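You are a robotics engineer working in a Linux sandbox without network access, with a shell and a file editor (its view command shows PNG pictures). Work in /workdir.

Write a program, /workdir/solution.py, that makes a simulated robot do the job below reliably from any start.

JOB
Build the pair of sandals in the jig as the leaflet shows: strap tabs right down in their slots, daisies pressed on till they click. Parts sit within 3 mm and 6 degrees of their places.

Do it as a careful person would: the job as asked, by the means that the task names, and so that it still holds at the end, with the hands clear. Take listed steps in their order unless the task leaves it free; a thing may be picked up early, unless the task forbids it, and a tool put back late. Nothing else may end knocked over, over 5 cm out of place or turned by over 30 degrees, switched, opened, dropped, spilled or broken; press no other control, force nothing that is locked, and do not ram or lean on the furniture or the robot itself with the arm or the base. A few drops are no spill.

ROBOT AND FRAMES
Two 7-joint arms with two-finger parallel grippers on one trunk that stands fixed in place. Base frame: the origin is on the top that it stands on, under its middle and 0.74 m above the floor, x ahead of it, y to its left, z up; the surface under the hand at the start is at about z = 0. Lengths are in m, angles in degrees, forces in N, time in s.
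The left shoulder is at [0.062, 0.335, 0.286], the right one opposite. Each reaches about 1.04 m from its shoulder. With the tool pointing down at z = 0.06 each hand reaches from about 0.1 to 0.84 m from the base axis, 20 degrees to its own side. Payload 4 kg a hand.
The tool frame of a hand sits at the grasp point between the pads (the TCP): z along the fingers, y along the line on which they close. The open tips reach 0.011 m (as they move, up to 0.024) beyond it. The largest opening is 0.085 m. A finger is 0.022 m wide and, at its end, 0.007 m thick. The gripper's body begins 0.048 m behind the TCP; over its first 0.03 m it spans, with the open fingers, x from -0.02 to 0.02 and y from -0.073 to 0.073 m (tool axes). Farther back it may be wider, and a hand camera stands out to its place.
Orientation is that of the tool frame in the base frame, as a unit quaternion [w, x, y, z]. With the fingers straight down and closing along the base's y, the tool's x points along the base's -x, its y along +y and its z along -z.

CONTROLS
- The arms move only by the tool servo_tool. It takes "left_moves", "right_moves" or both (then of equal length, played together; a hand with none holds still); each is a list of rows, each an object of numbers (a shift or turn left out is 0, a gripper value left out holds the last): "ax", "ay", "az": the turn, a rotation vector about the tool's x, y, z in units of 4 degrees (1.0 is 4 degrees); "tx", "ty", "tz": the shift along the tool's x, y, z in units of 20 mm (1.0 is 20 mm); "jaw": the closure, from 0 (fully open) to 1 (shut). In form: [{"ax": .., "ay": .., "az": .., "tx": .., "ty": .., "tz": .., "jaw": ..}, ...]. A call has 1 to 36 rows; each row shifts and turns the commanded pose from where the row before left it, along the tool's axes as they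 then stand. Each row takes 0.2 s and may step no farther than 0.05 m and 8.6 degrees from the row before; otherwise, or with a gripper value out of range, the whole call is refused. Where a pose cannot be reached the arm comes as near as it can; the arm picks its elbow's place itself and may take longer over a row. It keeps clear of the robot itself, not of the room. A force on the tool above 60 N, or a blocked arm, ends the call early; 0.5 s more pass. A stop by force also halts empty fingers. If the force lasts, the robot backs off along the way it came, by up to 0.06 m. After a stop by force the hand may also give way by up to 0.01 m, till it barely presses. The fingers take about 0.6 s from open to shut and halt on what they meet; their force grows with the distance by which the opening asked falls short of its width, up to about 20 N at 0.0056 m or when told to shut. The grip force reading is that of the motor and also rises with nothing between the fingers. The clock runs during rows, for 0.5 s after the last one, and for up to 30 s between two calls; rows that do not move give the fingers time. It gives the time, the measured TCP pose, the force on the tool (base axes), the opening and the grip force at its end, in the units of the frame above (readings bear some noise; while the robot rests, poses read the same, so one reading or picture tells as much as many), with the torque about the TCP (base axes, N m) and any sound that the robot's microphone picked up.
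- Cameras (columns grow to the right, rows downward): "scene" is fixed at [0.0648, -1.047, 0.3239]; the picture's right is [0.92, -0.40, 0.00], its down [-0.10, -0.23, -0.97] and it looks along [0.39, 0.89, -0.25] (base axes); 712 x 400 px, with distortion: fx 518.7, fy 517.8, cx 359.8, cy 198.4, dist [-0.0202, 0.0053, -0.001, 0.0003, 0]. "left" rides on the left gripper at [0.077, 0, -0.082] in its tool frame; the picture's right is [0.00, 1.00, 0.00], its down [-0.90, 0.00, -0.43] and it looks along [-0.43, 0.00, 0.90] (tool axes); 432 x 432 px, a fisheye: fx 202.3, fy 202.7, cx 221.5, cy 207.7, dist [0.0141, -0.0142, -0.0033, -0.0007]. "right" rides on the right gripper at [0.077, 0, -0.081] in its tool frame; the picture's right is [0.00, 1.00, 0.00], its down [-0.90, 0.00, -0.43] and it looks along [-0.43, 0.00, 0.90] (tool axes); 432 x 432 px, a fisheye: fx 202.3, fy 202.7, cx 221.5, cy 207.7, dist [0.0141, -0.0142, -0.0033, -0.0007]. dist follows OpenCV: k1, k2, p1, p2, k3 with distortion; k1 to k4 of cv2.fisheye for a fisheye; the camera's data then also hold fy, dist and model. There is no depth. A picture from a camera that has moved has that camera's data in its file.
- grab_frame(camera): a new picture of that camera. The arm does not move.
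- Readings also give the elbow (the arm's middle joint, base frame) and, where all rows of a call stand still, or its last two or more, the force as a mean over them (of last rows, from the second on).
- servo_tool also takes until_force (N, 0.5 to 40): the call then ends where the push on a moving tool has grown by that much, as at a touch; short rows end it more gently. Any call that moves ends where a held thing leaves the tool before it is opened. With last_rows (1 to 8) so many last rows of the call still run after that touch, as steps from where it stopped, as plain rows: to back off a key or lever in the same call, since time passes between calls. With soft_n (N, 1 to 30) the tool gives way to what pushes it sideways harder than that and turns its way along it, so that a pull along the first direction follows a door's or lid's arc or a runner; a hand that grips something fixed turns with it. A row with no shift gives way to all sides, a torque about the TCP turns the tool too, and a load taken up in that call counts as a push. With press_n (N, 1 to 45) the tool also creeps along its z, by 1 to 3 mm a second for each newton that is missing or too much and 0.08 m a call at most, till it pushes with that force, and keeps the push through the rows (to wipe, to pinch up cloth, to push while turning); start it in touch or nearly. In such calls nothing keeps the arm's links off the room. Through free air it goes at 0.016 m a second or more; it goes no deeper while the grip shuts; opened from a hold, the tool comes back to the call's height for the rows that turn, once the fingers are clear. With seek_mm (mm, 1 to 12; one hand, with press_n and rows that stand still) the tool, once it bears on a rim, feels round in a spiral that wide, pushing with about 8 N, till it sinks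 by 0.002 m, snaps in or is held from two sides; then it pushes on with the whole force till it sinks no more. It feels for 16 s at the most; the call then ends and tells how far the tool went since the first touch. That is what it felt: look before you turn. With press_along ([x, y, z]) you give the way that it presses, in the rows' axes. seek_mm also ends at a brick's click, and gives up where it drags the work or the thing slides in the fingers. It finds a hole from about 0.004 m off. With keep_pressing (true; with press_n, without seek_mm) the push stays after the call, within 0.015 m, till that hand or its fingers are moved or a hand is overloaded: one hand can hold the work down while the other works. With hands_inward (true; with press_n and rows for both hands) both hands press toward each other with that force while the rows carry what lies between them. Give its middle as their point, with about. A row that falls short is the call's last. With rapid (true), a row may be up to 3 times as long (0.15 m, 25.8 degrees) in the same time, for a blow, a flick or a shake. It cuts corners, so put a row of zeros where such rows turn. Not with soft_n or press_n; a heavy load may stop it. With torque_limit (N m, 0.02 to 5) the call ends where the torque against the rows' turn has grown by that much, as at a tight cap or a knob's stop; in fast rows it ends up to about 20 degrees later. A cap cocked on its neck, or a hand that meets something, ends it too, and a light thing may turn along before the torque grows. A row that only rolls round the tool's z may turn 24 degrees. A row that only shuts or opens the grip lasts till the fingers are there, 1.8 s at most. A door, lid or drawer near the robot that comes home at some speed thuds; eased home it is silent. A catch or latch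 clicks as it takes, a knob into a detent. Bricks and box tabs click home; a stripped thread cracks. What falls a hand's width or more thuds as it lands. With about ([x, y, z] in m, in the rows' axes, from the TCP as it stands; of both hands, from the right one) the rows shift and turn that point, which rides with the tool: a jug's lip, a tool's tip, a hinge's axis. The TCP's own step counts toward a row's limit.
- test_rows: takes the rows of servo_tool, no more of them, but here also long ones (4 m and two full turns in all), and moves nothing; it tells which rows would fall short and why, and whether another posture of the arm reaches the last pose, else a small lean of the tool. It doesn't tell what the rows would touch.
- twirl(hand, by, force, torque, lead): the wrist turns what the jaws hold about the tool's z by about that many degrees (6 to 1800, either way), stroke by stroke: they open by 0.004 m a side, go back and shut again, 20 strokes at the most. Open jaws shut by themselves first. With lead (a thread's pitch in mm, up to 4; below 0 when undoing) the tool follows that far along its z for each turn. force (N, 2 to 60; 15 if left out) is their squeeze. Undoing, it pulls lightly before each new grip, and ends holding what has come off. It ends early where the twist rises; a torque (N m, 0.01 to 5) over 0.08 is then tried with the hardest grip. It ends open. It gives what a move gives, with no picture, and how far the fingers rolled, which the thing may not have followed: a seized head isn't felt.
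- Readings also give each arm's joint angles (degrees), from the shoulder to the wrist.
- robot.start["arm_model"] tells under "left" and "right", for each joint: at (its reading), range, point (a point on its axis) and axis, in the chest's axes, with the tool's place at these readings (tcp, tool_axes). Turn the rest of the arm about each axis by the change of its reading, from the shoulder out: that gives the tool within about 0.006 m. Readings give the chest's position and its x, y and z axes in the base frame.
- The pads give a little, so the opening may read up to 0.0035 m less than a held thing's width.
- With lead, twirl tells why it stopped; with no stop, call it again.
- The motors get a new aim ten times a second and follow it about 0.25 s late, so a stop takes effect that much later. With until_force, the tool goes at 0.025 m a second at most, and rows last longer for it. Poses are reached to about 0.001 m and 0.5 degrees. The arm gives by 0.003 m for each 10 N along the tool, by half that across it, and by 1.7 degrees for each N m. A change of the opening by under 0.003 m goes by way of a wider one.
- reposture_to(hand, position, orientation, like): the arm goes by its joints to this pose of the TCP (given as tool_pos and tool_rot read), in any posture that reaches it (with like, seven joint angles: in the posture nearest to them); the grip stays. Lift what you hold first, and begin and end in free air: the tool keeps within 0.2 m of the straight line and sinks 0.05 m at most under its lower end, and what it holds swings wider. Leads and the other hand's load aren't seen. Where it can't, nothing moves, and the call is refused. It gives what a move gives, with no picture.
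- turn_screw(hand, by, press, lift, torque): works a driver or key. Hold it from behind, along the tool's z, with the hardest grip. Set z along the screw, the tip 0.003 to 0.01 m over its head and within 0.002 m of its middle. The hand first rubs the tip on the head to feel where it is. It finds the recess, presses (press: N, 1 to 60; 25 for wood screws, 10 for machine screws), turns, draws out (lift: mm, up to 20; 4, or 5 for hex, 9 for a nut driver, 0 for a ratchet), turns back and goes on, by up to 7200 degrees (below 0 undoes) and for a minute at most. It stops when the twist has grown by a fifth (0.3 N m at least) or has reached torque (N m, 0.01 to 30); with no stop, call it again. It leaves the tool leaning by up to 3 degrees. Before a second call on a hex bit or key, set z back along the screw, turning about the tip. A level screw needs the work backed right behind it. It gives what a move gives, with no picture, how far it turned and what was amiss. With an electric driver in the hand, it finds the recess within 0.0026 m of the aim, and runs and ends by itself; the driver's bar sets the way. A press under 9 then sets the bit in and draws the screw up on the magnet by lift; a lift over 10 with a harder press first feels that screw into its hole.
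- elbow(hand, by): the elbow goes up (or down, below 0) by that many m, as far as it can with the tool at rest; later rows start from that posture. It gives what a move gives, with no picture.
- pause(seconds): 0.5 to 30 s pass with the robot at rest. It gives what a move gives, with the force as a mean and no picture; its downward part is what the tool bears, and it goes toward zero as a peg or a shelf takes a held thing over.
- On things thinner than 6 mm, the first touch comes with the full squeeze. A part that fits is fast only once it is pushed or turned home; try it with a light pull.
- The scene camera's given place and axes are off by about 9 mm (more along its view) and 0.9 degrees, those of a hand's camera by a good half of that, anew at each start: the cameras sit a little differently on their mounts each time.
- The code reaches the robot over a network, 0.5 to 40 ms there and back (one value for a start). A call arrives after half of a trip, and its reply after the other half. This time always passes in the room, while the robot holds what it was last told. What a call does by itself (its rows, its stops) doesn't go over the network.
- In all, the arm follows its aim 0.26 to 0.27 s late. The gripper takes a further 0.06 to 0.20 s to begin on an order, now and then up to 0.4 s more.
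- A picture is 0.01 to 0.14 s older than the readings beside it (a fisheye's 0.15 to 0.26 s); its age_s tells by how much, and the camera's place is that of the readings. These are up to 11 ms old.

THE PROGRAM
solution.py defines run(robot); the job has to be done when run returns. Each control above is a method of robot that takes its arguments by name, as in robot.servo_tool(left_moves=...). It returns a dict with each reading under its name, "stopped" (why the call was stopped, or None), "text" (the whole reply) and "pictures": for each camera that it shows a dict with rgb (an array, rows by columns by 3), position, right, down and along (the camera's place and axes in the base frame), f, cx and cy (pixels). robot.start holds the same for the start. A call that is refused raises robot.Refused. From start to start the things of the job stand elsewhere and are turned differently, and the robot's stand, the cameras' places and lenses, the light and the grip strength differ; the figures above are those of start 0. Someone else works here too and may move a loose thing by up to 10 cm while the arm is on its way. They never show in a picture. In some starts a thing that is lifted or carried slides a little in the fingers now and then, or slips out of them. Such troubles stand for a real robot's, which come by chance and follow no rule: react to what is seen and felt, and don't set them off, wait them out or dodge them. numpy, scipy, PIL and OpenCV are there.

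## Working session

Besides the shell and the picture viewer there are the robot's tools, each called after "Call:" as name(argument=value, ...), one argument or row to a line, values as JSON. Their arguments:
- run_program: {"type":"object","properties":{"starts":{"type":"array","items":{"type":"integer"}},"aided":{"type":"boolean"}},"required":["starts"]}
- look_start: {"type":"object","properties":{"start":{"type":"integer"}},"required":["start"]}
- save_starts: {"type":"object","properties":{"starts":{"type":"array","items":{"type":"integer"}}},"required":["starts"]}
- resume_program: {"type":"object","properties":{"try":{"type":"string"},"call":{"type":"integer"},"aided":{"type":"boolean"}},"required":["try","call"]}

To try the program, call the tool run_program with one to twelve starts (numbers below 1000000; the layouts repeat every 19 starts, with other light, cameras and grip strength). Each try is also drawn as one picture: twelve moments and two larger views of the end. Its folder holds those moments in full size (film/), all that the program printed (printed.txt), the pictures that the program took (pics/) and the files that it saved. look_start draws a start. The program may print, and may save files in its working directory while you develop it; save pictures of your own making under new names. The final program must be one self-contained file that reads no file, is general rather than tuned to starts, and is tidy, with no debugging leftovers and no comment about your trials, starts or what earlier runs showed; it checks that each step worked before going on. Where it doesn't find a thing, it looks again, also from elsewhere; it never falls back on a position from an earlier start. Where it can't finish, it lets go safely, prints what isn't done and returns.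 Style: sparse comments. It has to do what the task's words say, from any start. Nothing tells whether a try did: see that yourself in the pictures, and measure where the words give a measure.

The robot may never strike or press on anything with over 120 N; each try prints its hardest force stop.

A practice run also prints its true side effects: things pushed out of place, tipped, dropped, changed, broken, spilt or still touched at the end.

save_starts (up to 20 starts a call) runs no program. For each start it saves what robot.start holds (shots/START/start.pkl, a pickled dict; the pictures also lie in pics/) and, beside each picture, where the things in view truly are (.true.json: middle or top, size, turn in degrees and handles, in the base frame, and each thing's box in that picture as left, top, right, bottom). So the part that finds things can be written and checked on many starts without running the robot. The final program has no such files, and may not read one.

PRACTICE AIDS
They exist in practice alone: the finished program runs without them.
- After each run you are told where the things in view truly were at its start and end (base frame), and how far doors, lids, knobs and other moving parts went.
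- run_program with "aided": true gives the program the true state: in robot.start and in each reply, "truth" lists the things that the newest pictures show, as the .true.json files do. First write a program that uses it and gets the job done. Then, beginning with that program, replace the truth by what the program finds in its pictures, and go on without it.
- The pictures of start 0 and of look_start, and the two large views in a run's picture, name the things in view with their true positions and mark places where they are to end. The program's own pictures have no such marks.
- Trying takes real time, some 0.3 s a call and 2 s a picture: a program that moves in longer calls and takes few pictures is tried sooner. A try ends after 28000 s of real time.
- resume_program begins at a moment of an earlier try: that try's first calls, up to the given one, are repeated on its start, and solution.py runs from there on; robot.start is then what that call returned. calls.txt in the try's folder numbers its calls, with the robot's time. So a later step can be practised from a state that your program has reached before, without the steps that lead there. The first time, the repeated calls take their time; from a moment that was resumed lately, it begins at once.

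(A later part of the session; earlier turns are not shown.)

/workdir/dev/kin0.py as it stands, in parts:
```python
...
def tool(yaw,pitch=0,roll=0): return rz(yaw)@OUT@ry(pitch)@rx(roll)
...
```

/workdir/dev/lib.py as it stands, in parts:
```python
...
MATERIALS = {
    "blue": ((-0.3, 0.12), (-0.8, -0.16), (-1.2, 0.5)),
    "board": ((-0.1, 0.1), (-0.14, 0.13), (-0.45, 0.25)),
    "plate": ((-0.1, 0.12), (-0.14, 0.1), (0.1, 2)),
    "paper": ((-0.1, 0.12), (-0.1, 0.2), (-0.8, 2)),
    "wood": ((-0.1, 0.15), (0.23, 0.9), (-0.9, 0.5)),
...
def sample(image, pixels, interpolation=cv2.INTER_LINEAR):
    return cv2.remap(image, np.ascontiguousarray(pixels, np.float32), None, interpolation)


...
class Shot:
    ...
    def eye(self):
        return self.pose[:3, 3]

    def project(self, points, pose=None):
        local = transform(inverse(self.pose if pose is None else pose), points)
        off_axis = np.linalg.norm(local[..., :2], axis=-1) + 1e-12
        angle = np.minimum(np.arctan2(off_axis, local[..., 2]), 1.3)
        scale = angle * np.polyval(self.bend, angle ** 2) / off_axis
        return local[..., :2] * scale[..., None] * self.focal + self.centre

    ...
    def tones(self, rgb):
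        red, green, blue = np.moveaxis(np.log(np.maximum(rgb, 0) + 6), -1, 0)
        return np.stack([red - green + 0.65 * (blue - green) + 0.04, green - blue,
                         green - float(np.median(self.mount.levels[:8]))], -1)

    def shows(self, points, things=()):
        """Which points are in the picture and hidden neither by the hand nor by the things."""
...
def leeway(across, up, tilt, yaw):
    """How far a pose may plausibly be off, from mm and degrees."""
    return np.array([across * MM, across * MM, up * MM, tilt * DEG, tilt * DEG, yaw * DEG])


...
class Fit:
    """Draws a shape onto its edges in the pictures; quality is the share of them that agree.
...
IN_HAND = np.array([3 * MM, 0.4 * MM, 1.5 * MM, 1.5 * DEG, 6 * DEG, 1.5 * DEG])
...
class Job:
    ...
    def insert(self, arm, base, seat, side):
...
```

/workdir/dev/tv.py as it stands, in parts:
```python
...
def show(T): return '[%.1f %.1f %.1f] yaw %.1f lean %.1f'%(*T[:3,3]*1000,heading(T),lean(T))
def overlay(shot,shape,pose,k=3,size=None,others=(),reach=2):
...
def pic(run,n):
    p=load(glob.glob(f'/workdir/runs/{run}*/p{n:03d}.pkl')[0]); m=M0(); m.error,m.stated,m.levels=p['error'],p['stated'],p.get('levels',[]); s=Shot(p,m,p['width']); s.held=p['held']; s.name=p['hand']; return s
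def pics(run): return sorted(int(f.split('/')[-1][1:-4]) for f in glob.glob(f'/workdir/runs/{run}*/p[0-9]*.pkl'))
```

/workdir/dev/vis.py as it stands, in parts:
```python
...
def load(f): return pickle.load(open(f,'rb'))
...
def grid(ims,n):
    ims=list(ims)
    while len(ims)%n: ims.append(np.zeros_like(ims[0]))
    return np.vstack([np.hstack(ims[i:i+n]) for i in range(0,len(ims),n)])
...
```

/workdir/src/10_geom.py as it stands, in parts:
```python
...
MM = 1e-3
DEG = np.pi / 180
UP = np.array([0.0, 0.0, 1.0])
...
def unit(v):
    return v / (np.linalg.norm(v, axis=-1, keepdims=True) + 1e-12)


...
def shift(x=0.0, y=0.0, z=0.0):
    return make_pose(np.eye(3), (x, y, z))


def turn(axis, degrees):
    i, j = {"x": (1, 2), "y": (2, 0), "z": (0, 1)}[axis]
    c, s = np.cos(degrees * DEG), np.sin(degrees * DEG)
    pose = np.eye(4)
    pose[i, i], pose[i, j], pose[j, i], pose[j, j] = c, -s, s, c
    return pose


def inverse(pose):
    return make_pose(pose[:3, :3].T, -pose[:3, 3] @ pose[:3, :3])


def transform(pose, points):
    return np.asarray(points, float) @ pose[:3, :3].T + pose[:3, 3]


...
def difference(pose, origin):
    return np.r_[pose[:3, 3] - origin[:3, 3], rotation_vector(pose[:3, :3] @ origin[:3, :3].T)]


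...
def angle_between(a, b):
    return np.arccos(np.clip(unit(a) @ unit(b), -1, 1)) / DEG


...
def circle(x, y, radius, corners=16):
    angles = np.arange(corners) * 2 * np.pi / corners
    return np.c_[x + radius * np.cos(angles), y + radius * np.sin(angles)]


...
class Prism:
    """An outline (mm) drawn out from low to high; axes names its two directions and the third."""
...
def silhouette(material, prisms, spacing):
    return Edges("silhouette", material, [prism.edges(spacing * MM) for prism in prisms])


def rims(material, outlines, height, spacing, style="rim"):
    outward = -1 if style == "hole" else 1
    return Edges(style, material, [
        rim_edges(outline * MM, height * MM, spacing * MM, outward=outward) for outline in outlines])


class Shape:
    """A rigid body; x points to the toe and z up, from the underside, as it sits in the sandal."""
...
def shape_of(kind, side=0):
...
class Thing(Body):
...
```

View /workdir/v/a.png

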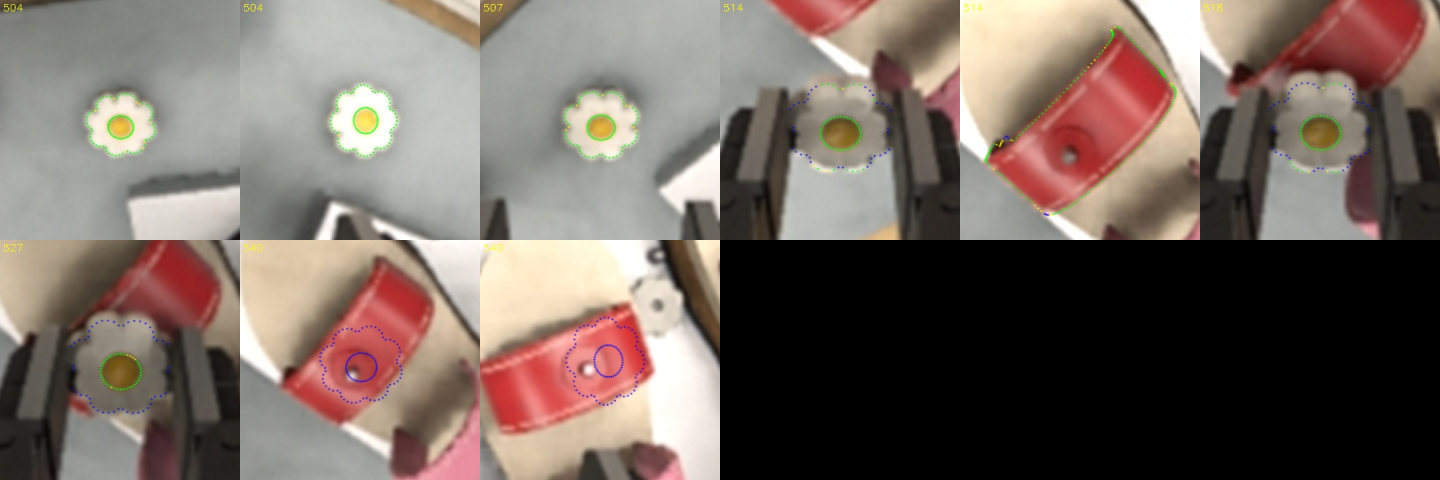

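```bash
cd /workdir && cat > /tmp/a.py <<'E'
import sys; sys.path.insert(0,'/workdir/dev')
from tv import *
ims=[]
def crop(s,P,half,k):
    c=s.project(np.array(P)); im=cv2.resize(s.rgb[...,::-1].astype(np.uint8),None,fx=k,fy=k,interpolation=cv2.INTER_CUBIC)
    return cv2.getRectSubPix(im,(400,400),tuple(float(v) for v in (c+0.5)*k))
print([n for n in pics('012_start7') if 335<n<545]); print([n for n in pics('012_start14') if 500<n<580])
for n in (342,345,514,537,540):
    try: s=pic('012_start7',n)
    except Exception as e: print(n,e); continue
    ims.append(crop(s,[.377,-.055,.088],0,7))
s=pic('012_start7',540); ims.append(crop(s,[.385,-.111,.025],0,8))
for r,n in (('012_start7',514),('012_start7',518),('012_start14',514),('012_start14',527)):
    s=pic(r,n); ims.append(crop(s,transform(s.tool,[0,0,.018]),0,5))
for n in (540,543):
    s=pic('012_start14',n); ims.append(crop(s,[.377,-.104,.092],0,6))
cv2.imwrite('v/a.png',grid(ims,4))
E
python3 /tmp/a.py
```

```text
[342, 345, 350, 353, 356, 363, 367, 376, 384, 387, 392, 395, 398, 403, 406, 414, 417, 420, 427, 431, 440, 450, 453, 458, 461, 465, 472, 476, 485, 493, 496, 501, 504, 507, 514, 518, 527, 537, 540, 543]
[504, 507, 514, 518, 527, 537, 540, 543, 550, 554, 560, 570, 573, 576, 579]
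```

View /workdir/v/a.png

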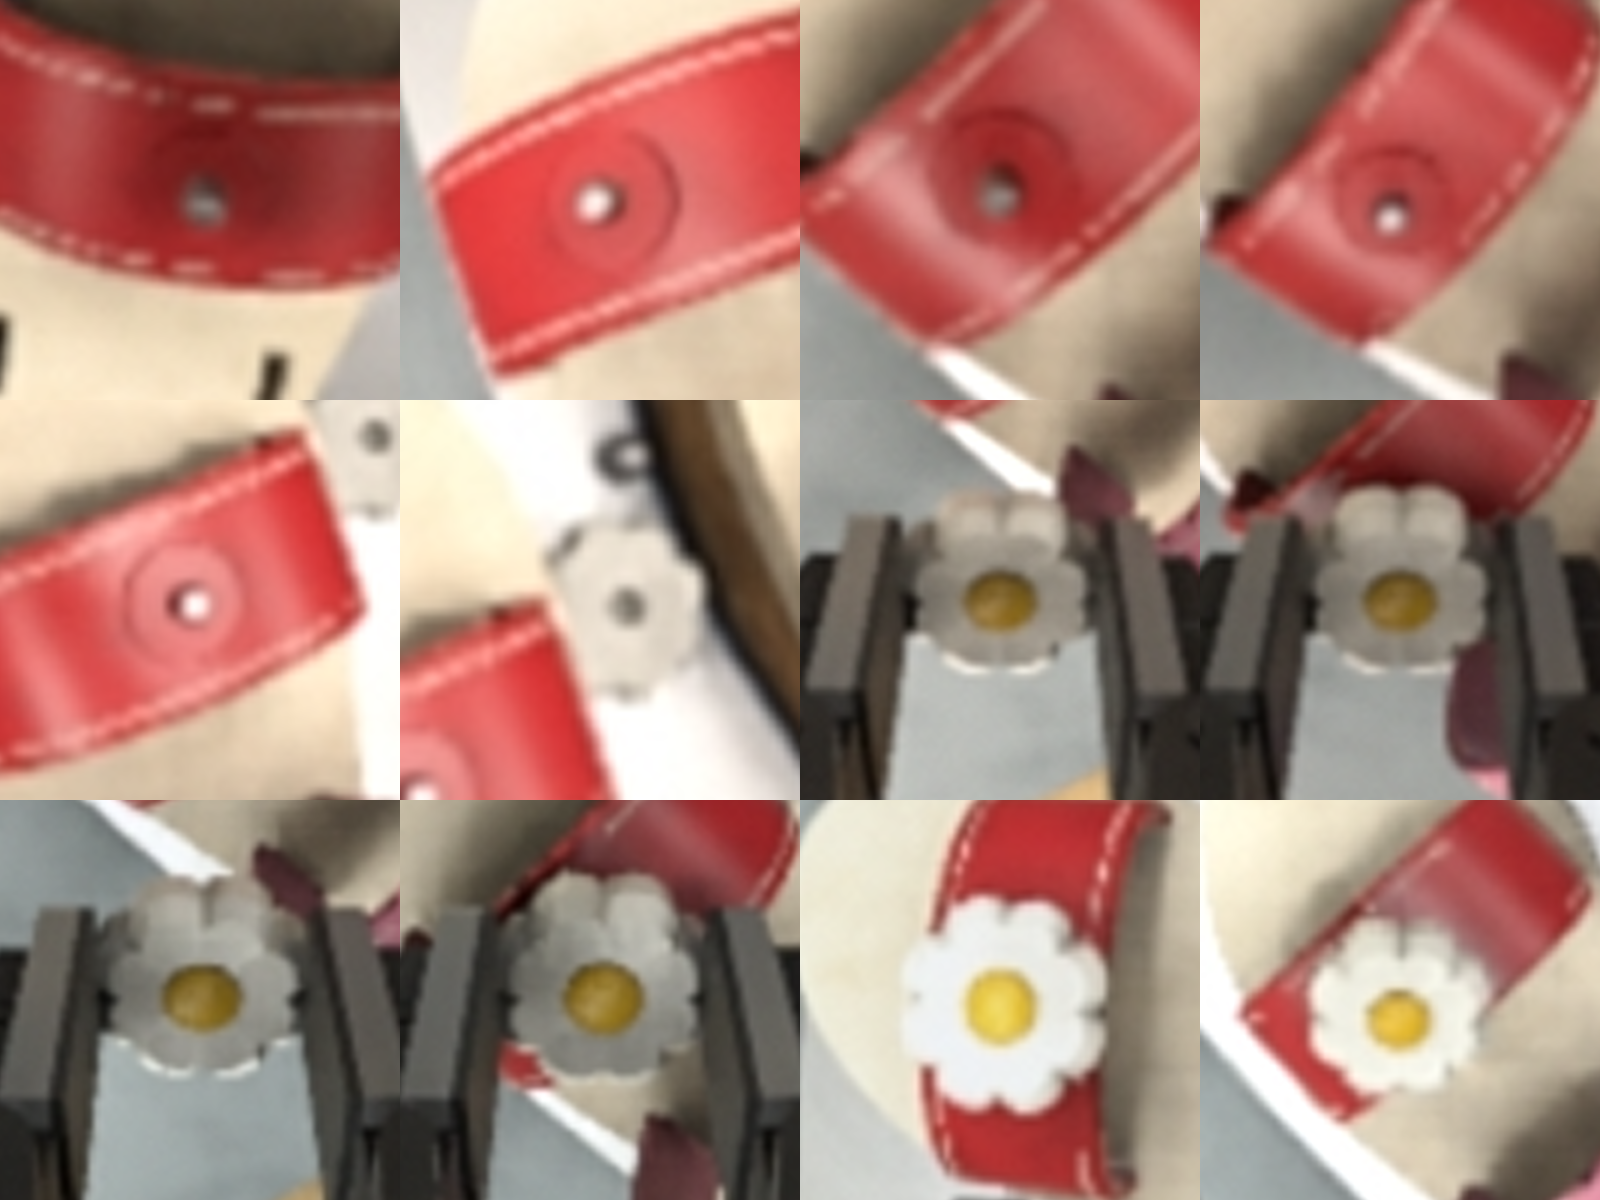

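```bash
cd /workdir && cat > /tmp/a.py <<'E'
import sys; sys.path.insert(0,'/workdir/dev')
from tv import *
def stud_ray(shot, guess):
    sight = guess - shot.eye
    axes = np.linalg.svd(sight[None])[2][1:]
    mesh = (np.moveaxis(np.indices((81, 81)), 0, -1) - 40) * 0.25 * MM
    pts = guess + mesh @ axes
    rgb = sample(shot.rgb, shot.project(pts), cv2.INTER_CUBIC)
    light = (np.maximum(rgb,0)/255)**2.2
    grey = -shot.tones(rgb)[...,0]
    red = light[...,0]-light[...,1]
    out=[]
    for layer in (grey,-red):
        sc = ndimage.gaussian_filter(layer,5)-ndimage.gaussian_filter(layer,8)
        if out: sc=sc*(np.linalg.norm(pts-out[0],axis=2)<2*MM)
        else: sc=sc*(np.linalg.norm(mesh,axis=2)<5*MM)
        i=np.unravel_index(sc.argmax(),sc.shape); out.append(pts[i]); 
        if len(out)==1: s0=sc.max()
    return out,s0
for run,g,ns in (('012_start7',[.377,-.055,.0885],(342,345,427,450,453,514,537,540)),('012_start7',[.3786,-.167,.0885],(384,387,472,493,496)),('012_start14',[.378,-.104,.0885],None),('012_start14',[.380,-.215,.0885],None)):
    g=np.array(g)
    if ns is None:
        ns=[n for n in pics(run) if (355 if g[1]>-.15 else 405)<n<515 and (s:=pic(run,n)).name==('left' if g[1]>-.15 else 'right') and np.linalg.norm(s.eye-g)<0.2 and s.shows(g[None])[0] and not s.held]
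    R=[(pic(run,n),)+stud_ray(pic(run,n),g) for n in ns]
    for m in (0,1):
        A=0;b=0
        for s,o,_ in R:
            d=unit(o[m]-s.eye); P=np.eye(3)-np.outer(d,d); A=A+P; b=b+P@s.eye
        X=np.linalg.solve(A,b); print(run,m,X*1e3)
        print('   ',[(n,*np.round(((s.eye+(o[m]-s.eye)*(X[2]-s.eye[2])/(o[m][2]-s.eye[2]))-X)[:2]*1e3,1).tolist(),round(angle_between(s.eye-X,UP)),round(float(q),2)) for n,(s,o,q) in zip(ns,R)])
    f=Fit(shape_of('toe strap'),[r[0] for r in R if not r[0].held],shift(g[0],g[1],.0402),leeway(3,1,0.05,3),others=[Thing('footbed',shift(g[0]-.04,g[1],.045),1 if g[1]>-.11 else -1)]); print('  fit',show(f.pose),f.quality)
E
python3 /tmp/a.py
```

```text
012_start7 0 [377.19 -55.1   89.63]
    [(342, 0.2, -0.3, 30, 0.27), (345, -0.4, -0.1, 24, 0.22), (427, 0.1, -0.9, 1, 0.28), (450, 0.3, -0.6, 12, 0.18), (453, 0.1, -0.3, 32, 0.27), (514, 0.6, -0.8, 27, 0.25), (537, -0.5, 2.1, 27, 0.18), (540, -0.4, 1.1, 18, 0.12)]
012_start7 1 [377.1  -55.29  87.78]
    [(342, -1.1, -0.5, 30, 0.27), (345, -0.2, -0.4, 23, 0.22), (427, 0.4, -1.0, 1, 0.28), (450, 0.6, -0.5, 11, 0.18), (453, -0.1, -0.4, 32, 0.27), (514, 0.2, -0.5, 27, 0.25), (537, -0.0, 1.6, 27, 0.18), (540, -0.1, 1.7, 18, 0.12)]
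  fit [376.9 -55.5 40.5] yaw 1.1 lean 0.0 0.6859588785842543
012_start7 0 [ 378.79 -167.38   90.24]
    [(384, 0.5, 0.7, 30, 0.26), (387, -0.1, 0.2, 40, 0.25), (472, -0.3, -0.3, 2, 0.27), (493, -0.2, -0.1, 9, 0.18), (496, 0.3, -0.6, 45, 0.25)]
012_start7 1 [ 378.61 -167.33   89.41]
    [(384, -0.4, 0.3, 30, 0.26), (387, 0.1, 0.4, 40, 0.25), (472, -0.1, -0.4, 2, 0.27), (493, 0.1, -0.2, 9, 0.18), (496, 0.1, -0.1, 45, 0.25)]
  fit [378.8 -167.3 41.2] yaw -0.7 lean 0.0 0.8306421804186392
012_start14 0 [ 378.44 -104.81   88.92]
    [(365, 0.1, -0.1, 29, 0.29), (368, -0.0, -0.0, 25, 0.24), (451, -0.1, 0.1, 9, 0.19), (454, 0.0, 0.1, 34, 0.27)]
012_start14 1 [ 378.22 -104.98   87.71]
    [(365, -0.3, -0.1, 29, 0.29), (368, 0.2, -0.3, 24, 0.24), (451, 0.2, 0.2, 9, 0.19), (454, -0.1, 0.1, 34, 0.27)]
  fit [378.3 -104.9 39.8] yaw 1.0 lean 0.0 0.8650954866820267
012_start14 0 [ 380.33 -216.     90.56]
    [(409, 0.5, -0.0, 30, 0.28), (412, 0.4, -0.4, 38, 0.16), (491, -0.3, 0.5, 11, 0.16), (494, -0.5, -0.1, 36, 0.26)]
012_start14 1 [ 379.99 -215.54   88.74]
    [(409, -0.5, -0.4, 30, 0.28), (412, 0.6, 0.2, 37, 0.16), (491, 0.0, 0.3, 11, 0.16), (494, -0.3, 0.2, 36, 0.26)]
  fit [380.2 -215.9 41.2] yaw -0.6 lean 0.0 0.8514268742882202
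```

```bash
cd /workdir && sed -n '1,14p' runs/012_start7/calls.txt | cut -c1-140; head -12 runs/012_start7/log.txt | cut -c1-100; python3 - <<'E'
import json
T=json.load(open('/workdir/shots/7/pics/000_scene.true.json'))
T=T['things'] if isinstance(T,dict) else T
for t in T[:20]: print({k:v for k,v in t.items() if k!='box'})
E
grep -h " grip \[" runs/01[012]*/log.txt | awk '{print $NF}' | sort | tr '\n' ' '; echo; grep -h " base " runs/01[012]*/log.txt | awk '{print $4,$NF}' | sort | tr '\n' ' '
```

```text
1 2.0 s servo_tool
2 9.3 s reposture_to
3 10.2 s servo_tool
4 10.2 s grab_frame
5 11.4 s servo_tool
6 19.6 s reposture_to
7 20.5 s servo_tool
8 20.5 s grab_frame
9 23.8 s test_rows
10 25.5 s servo_tool
11 30.8 s servo_tool
12 30.8 s grab_frame
13 34.4 s servo_tool
14 34.4 s grab_frame
   1     2    . left 7  err 2.1 0.0 [401.9  36.7 360.7] F [ 0.4 -0.8 -0.7] J [ 24  21 -26  73   9  8
   2     9    . left UNWIND  err 0.4 0.1 [449.9 399.8 300.3] F [ 0.2 -0.4  0.4] J [-9 13  2 93  0 74
   3    10    . left 2  err 0.2 0.0 [450.  399.7 300.2] F [ 0.6 -0.2 -0.1] J [-8 13  2 93  0 74  0] 
   5    11    . right 3  err 1.8 0.1 [ 399.3 -403.6  359.1] F [-0.4  0.3  0.5] J [  57   14   88   9
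   6    20    . right UNWIND  err 0.4 0.4 [ 450.2 -400.3  300.1] F [ 0.2  0.2 -0.6] J [-10  13   1  
   7    20    . right 2  err 0.2 0.0 [ 450.2 -400.3  300.3] F [-0.5  0.9 -0.1] J [-10  13   1  93   
   8    20 jig [336.3 -103.3 9.2] yaw 0.2 lean 0.0 0.9471972406756933
   9    20 TEST every row is in reach
  10    26    . right 6  err 0.9 0.6 [ 430.2 -519.8  199.1] F [ 0.2 -0.2 -0.5] J [-22  21   8 102  -
  11    31    . left 24  err 3.2 0.3 [364.6 -76.1 109.1] F [ 0.4  0.4 -0.4] J [ 33  44 -34  89  28  
  13    34    . left 15  err 0.8 0.2 [ 341.2 -110.8  150. ] F [-0.3 -0.2  0.3] J [ 52  53 -14  57  1
  15    38    . left 16  err 1.0 0.1 [ 304.4 -120.4  108.2] F [-0.3  1.  -1.1] J [ 66  39   8  89  -
{'name': 'sandal jig', 'centre': [0.336, -0.11, 0.019], 'size': [0.23, 0.23, 0.02], 'yaw': -90.0, 'tilt': 0, 'foot_top_z': [0.009, 0.029]}
{'name': 'left rubber sole', 'centre': [0.344, 0.179, 0.023], 'size': [0.076, 0.195, 0.028], 'yaw': -90.0, 'tilt': 0, 'foot_top_z': [0.009, 0.038]}
{'name': 'left cork platform', 'centre': [0.312, 0.059, 0.017], 'size': [0.076, 0.195, 0.016], 'yaw': -91.0, 'tilt': 0, 'foot_top_z': [0.009, 0.025]}
{'name': 'left footbed', 'centre': [0.343, 0.342, 0.013], 'size': [0.076, 0.195, 0.009], 'yaw': -67.0, 'tilt': 9, 'foot_top_z': [-0.003, 0.03]}
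{'name': 'toe strap', 'centre': [0.479, 0.285, 0.035], 'size': [0.064, 0.028, 0.051], 'yaw': -95.0, 'tilt': 0, 'foot_top_z': [0.009, 0.06]}
{'name': 'instep strap', 'centre': [0.557, 0.147, 0.031], 'size': [0.053, 0.02, 0.062], 'yaw': 107.0, 'tilt': 0, 'foot_top_z': [0.0, 0.062]}
{'name': 'right rubber sole', 'centre': [0.344, -0.294, 0.023], 'size': [0.076, 0.195, 0.028], 'yaw': -90.0, 'tilt': 0, 'foot_top_z': [0.009, 0.038]}
{'name': 'right cork platform', 'centre': [0.267, -0.553, 0.017], 'size': [0.076, 0.195, 0.016], 'yaw': 65.0, 'tilt': 0, 'foot_top_z': [0.009, 0.025]}
{'name': 'right footbed', 'centre': [0.246, -0.399, 0.014], 'size': [0.076, 0.195, 0.009], 'yaw': -96.0, 'tilt': 0, 'foot_top_z': [0.009, 0.018]}
{'name': 'toe strap', 'centre': [0.557, -0.374, 0.026], 'size': [0.064, 0.028, 0.051], 'yaw': -96.0, 'tilt': 0, 'foot_top_z': [0.0, 0.051]}
{'name': 'instep strap', 'centre': [0.47, -0.51, 0.04], 'size': [0.053, 0.02, 0.062], 'yaw': 101.0, 'tilt': 0, 'foot_top_z': [0.009, 0.071]}
{'name': 'daisy', 'centre': [0.484, 0.003, 0.014], 'size': [0.028, 0.028, 0.01], 'yaw': -155.0, 'tilt': 0, 'foot_top_z': [0.009, 0.02]}
{'name': 'daisy', 'centre': [0.434, -0.409, 0.014], 'size': [0.028, 0.028, 0.01], 'yaw': -18.0, 'tilt': 0, 'foot_top_z': [0.009, 0.02]}
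{'name': 'sandal leaflet', 'centre': [0.644, -0.11, 0.133], 'size': [0.42, 0.193, 0.265], 'yaw': -90.0, 'tilt': 0, 'foot_top_z': [0.0, 0.265]}
{'name': 'sandal board', 'centre': [0.374, -0.11, 0.013], 'size': [0.9, 0.325, 0.025], 'yaw': -90.0, 'tilt': 0, 'foot_top_z': [0.0, 0.025]}
0.38 0.52 0.54 0.55 0.55 0.56 0.56 0.58 0.60 0.61 0.62 0.62 0.63 0.63 0.63 0.64 0.66 0.67 0.67 0.67 0.68 0.69 0.69 0.69 0.70 0.72 0.72 0.73 0.73 0.73 0.74 0.74 0.77 0.77 0.78 0.78 0.79 0.80 0.80 0.80 0.80 0.81 0.83 0.83 0.83 0.84 0.84 0.84 0.84 0.84 0.85 0.88 0.90 0.90 0.93 0.93 0.93 0.93 0.93 0.93 0.93 0.93 0.93 0.94 0.94 0.95 0.95 
cork 0.85 cork 0.87 cork 0.88 cork 0.89 footbed 0.52 footbed 0.61 footbed 0.70 footbed 0.71 footbed 0.76 footbed 0.79 footbed 0.80 footbed 0.84 jig 0.42 jig 0.47 jig 0.91 jig 0.93 jig 0.93 jig 0.94 jig 0.94 jig 0.95 sole 0.87 sole 0.89 sole 0.90 sole 0.90 toe 0.81 toe 0.85 toe 0.86 
```

```bash
cd /workdir && cat > /tmp/a.py <<'E'
import sys; sys.path.insert(0,'/workdir/dev')
from tv import *
MATERIALS['white']=((-0.1, 0.18), (-0.12, 0.25), (-1.2, 2))
def mk(h=7.4,r=4.6,yr=5.1,yh=9.1,mode=0):
    angles = np.arange(48) * 7.5 * DEG
    off_petal = (angles + 22.5 * DEG) % (45 * DEG) - 22.5 * DEG
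    radii = 9.6 * np.cos(off_petal) + np.sqrt(r ** 2 - (9.6 * np.sin(off_petal)) ** 2)
    petals = np.c_[radii * np.cos(angles), radii * np.sin(angles)]
    body=Prism(petals, 0, h)
    edges = [silhouette('white',[body],1.2), rims("yolk", [circle(0, 0, yr, 32)], yh, 0.8)]
    if mode: edges.append(rims("petal", [petals], h, 3))
    return Shape([body, Prism(circle(0, 0, 4), 7.3, 9)], edges, spacing=4)
ims=[]
for mode in (0,1):
  sh=mk(mode=mode)
  for r,ns,g in (('012_start7',(501,504,507),shift(.4838,.0023,.0094)@turn('z',25.5)),('012_start14',(500,504,507),shift(.6699,.1779,-.0004)@turn('z',23.3)),('012_start14',(537,540,543),shift(.3765,-.1036,.0888)@turn('z',70))):
    S=[pic(r,n) for n in ns if n in pics(r)]
    f=Fit(sh,S,g); print(mode,r,len(S),show(f.pose),'%.2f'%f.quality)
    if mode==0: ims+=[overlay(s,sh,f.pose,7,(400,400)) for s in S[:2]]
  for r,n in (('012_start7',514),('012_start7',518),('012_start14',514),('012_start14',518),('012_start14',550),('012_start14',554)):
    s=pic(r,n); g=pic(r,514 if n<520 else 550).held[2]
    out=[]
    for d in (np.eye(4),shift(x=.002)@turn('y',6),shift(x=-.002)@turn('y',-6)):
        f=Fit(sh,[s],s.tool@shift(z=.02)@d@shift(z=-.02)@inverse(g),IN_HAND,(8,5,3,2),frame=s.tool@shift(z=.014))
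        out.append((np.round(difference(inverse(s.tool)@f.pose,inverse(g))*[1e3,1e3,1e3,57,57,57],1)[[0,1,2,4]].tolist(),round(float(f.quality),2)))
    print(mode,r,n,out)
    if mode==0: ims.append(overlay(s,sh,f.pose,6,(400,400)))
cv2.imwrite('v/a.png',grid(ims,4))
E
python3 /tmp/a.py
```

```text
0 012_start7 3 [483.4 2.2 9.4] yaw 25.4 lean 3.6 0.74
0 012_start14 3 [669.7 178.1 -1.3] yaw 24.1 lean 1.2 0.67
0 012_start14 3 [376.6 -103.4 89.0] yaw 68.9 lean 11.5 0.73
0 012_start7 514 [([0.2, 0.1, 0.5, -0.6], 0.65), ([0.6, 0.1, 0.3, 2.0], 0.65), ([-0.3, 0.2, 0.9, -3.2], 0.67)]
0 012_start7 518 [([0.3, 0.0, 0.5, -0.0], 0.62), ([0.7, -0.0, 0.2, 2.2], 0.59), ([-0.3, -0.0, 0.9, -2.2], 0.61)]
0 012_start14 514 [([-0.3, 0.3, 0.4, -0.7], 0.66), ([0.1, 0.3, 0.1, 1.5], 0.65), ([-0.8, 0.3, 0.8, -3.0], 0.67)]
0 012_start14 518 [([-0.7, 0.2, -0.0, -5.1], 0.74), ([-0.4, 0.2, 0.0, -2.2], 0.7), ([-1.2, 0.2, 0.0, -8.2], 0.75)]
0 012_start14 550 [([-0.2, 0.2, 0.6, 2.3], 0.66), ([0.4, 0.2, 0.2, 5.3], 0.67), ([-0.9, 0.3, 0.9, -1.9], 0.68)]
0 012_start14 554 [([-0.7, 0.3, 0.4, -2.1], 0.73), ([-0.4, 0.3, 0.2, -0.4], 0.7), ([-1.1, 0.3, 0.8, -3.5], 0.74)]
1 012_start7 3 [483.4 2.2 9.4] yaw 25.3 lean 3.1 0.77
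1 012_start14 3 [669.7 178.0 -1.4] yaw 23.9 lean 0.8 0.69
1 012_start14 3 [376.7 -103.5 89.1] yaw 68.9 lean 12.2 0.71
1 012_start7 514 [([0.1, 0.2, 0.4, -2.4], 0.57), ([0.5, 0.2, 0.2, -0.2], 0.56), ([-0.5, 0.2, 0.8, -4.6], 0.58)]
1 012_start7 518 [([0.1, 0.0, 0.4, -1.6], 0.49), ([0.5, -0.0, 0.2, 0.8], 0.5), ([-0.4, -0.0, 0.9, -2.9], 0.5)]
1 012_start14 514 [([-0.5, 0.3, 0.4, -2.6], 0.58), ([-0.1, 0.3, 0.2, -0.6], 0.56), ([-0.9, 0.3, 0.4, -5.2], 0.57)]
1 012_start14 518 [([-0.8, 0.2, -0.1, -5.9], 0.65), ([-0.5, 0.2, -0.1, -3.5], 0.63), ([-1.2, 0.2, 0.0, -8.2], 0.67)]
1 012_start14 550 [([-0.5, 0.3, 0.5, -0.8], 0.59), ([0.2, 0.2, 0.3, 2.4], 0.55), ([-1.0, 0.3, 0.7, -2.9], 0.61)]
1 012_start14 554 [([-0.7, 0.3, 0.5, -1.9], 0.65), ([-0.4, 0.3, 0.2, -0.9], 0.62), ([-1.1, 0.3, 0.8, -3.0], 0.65)]
```

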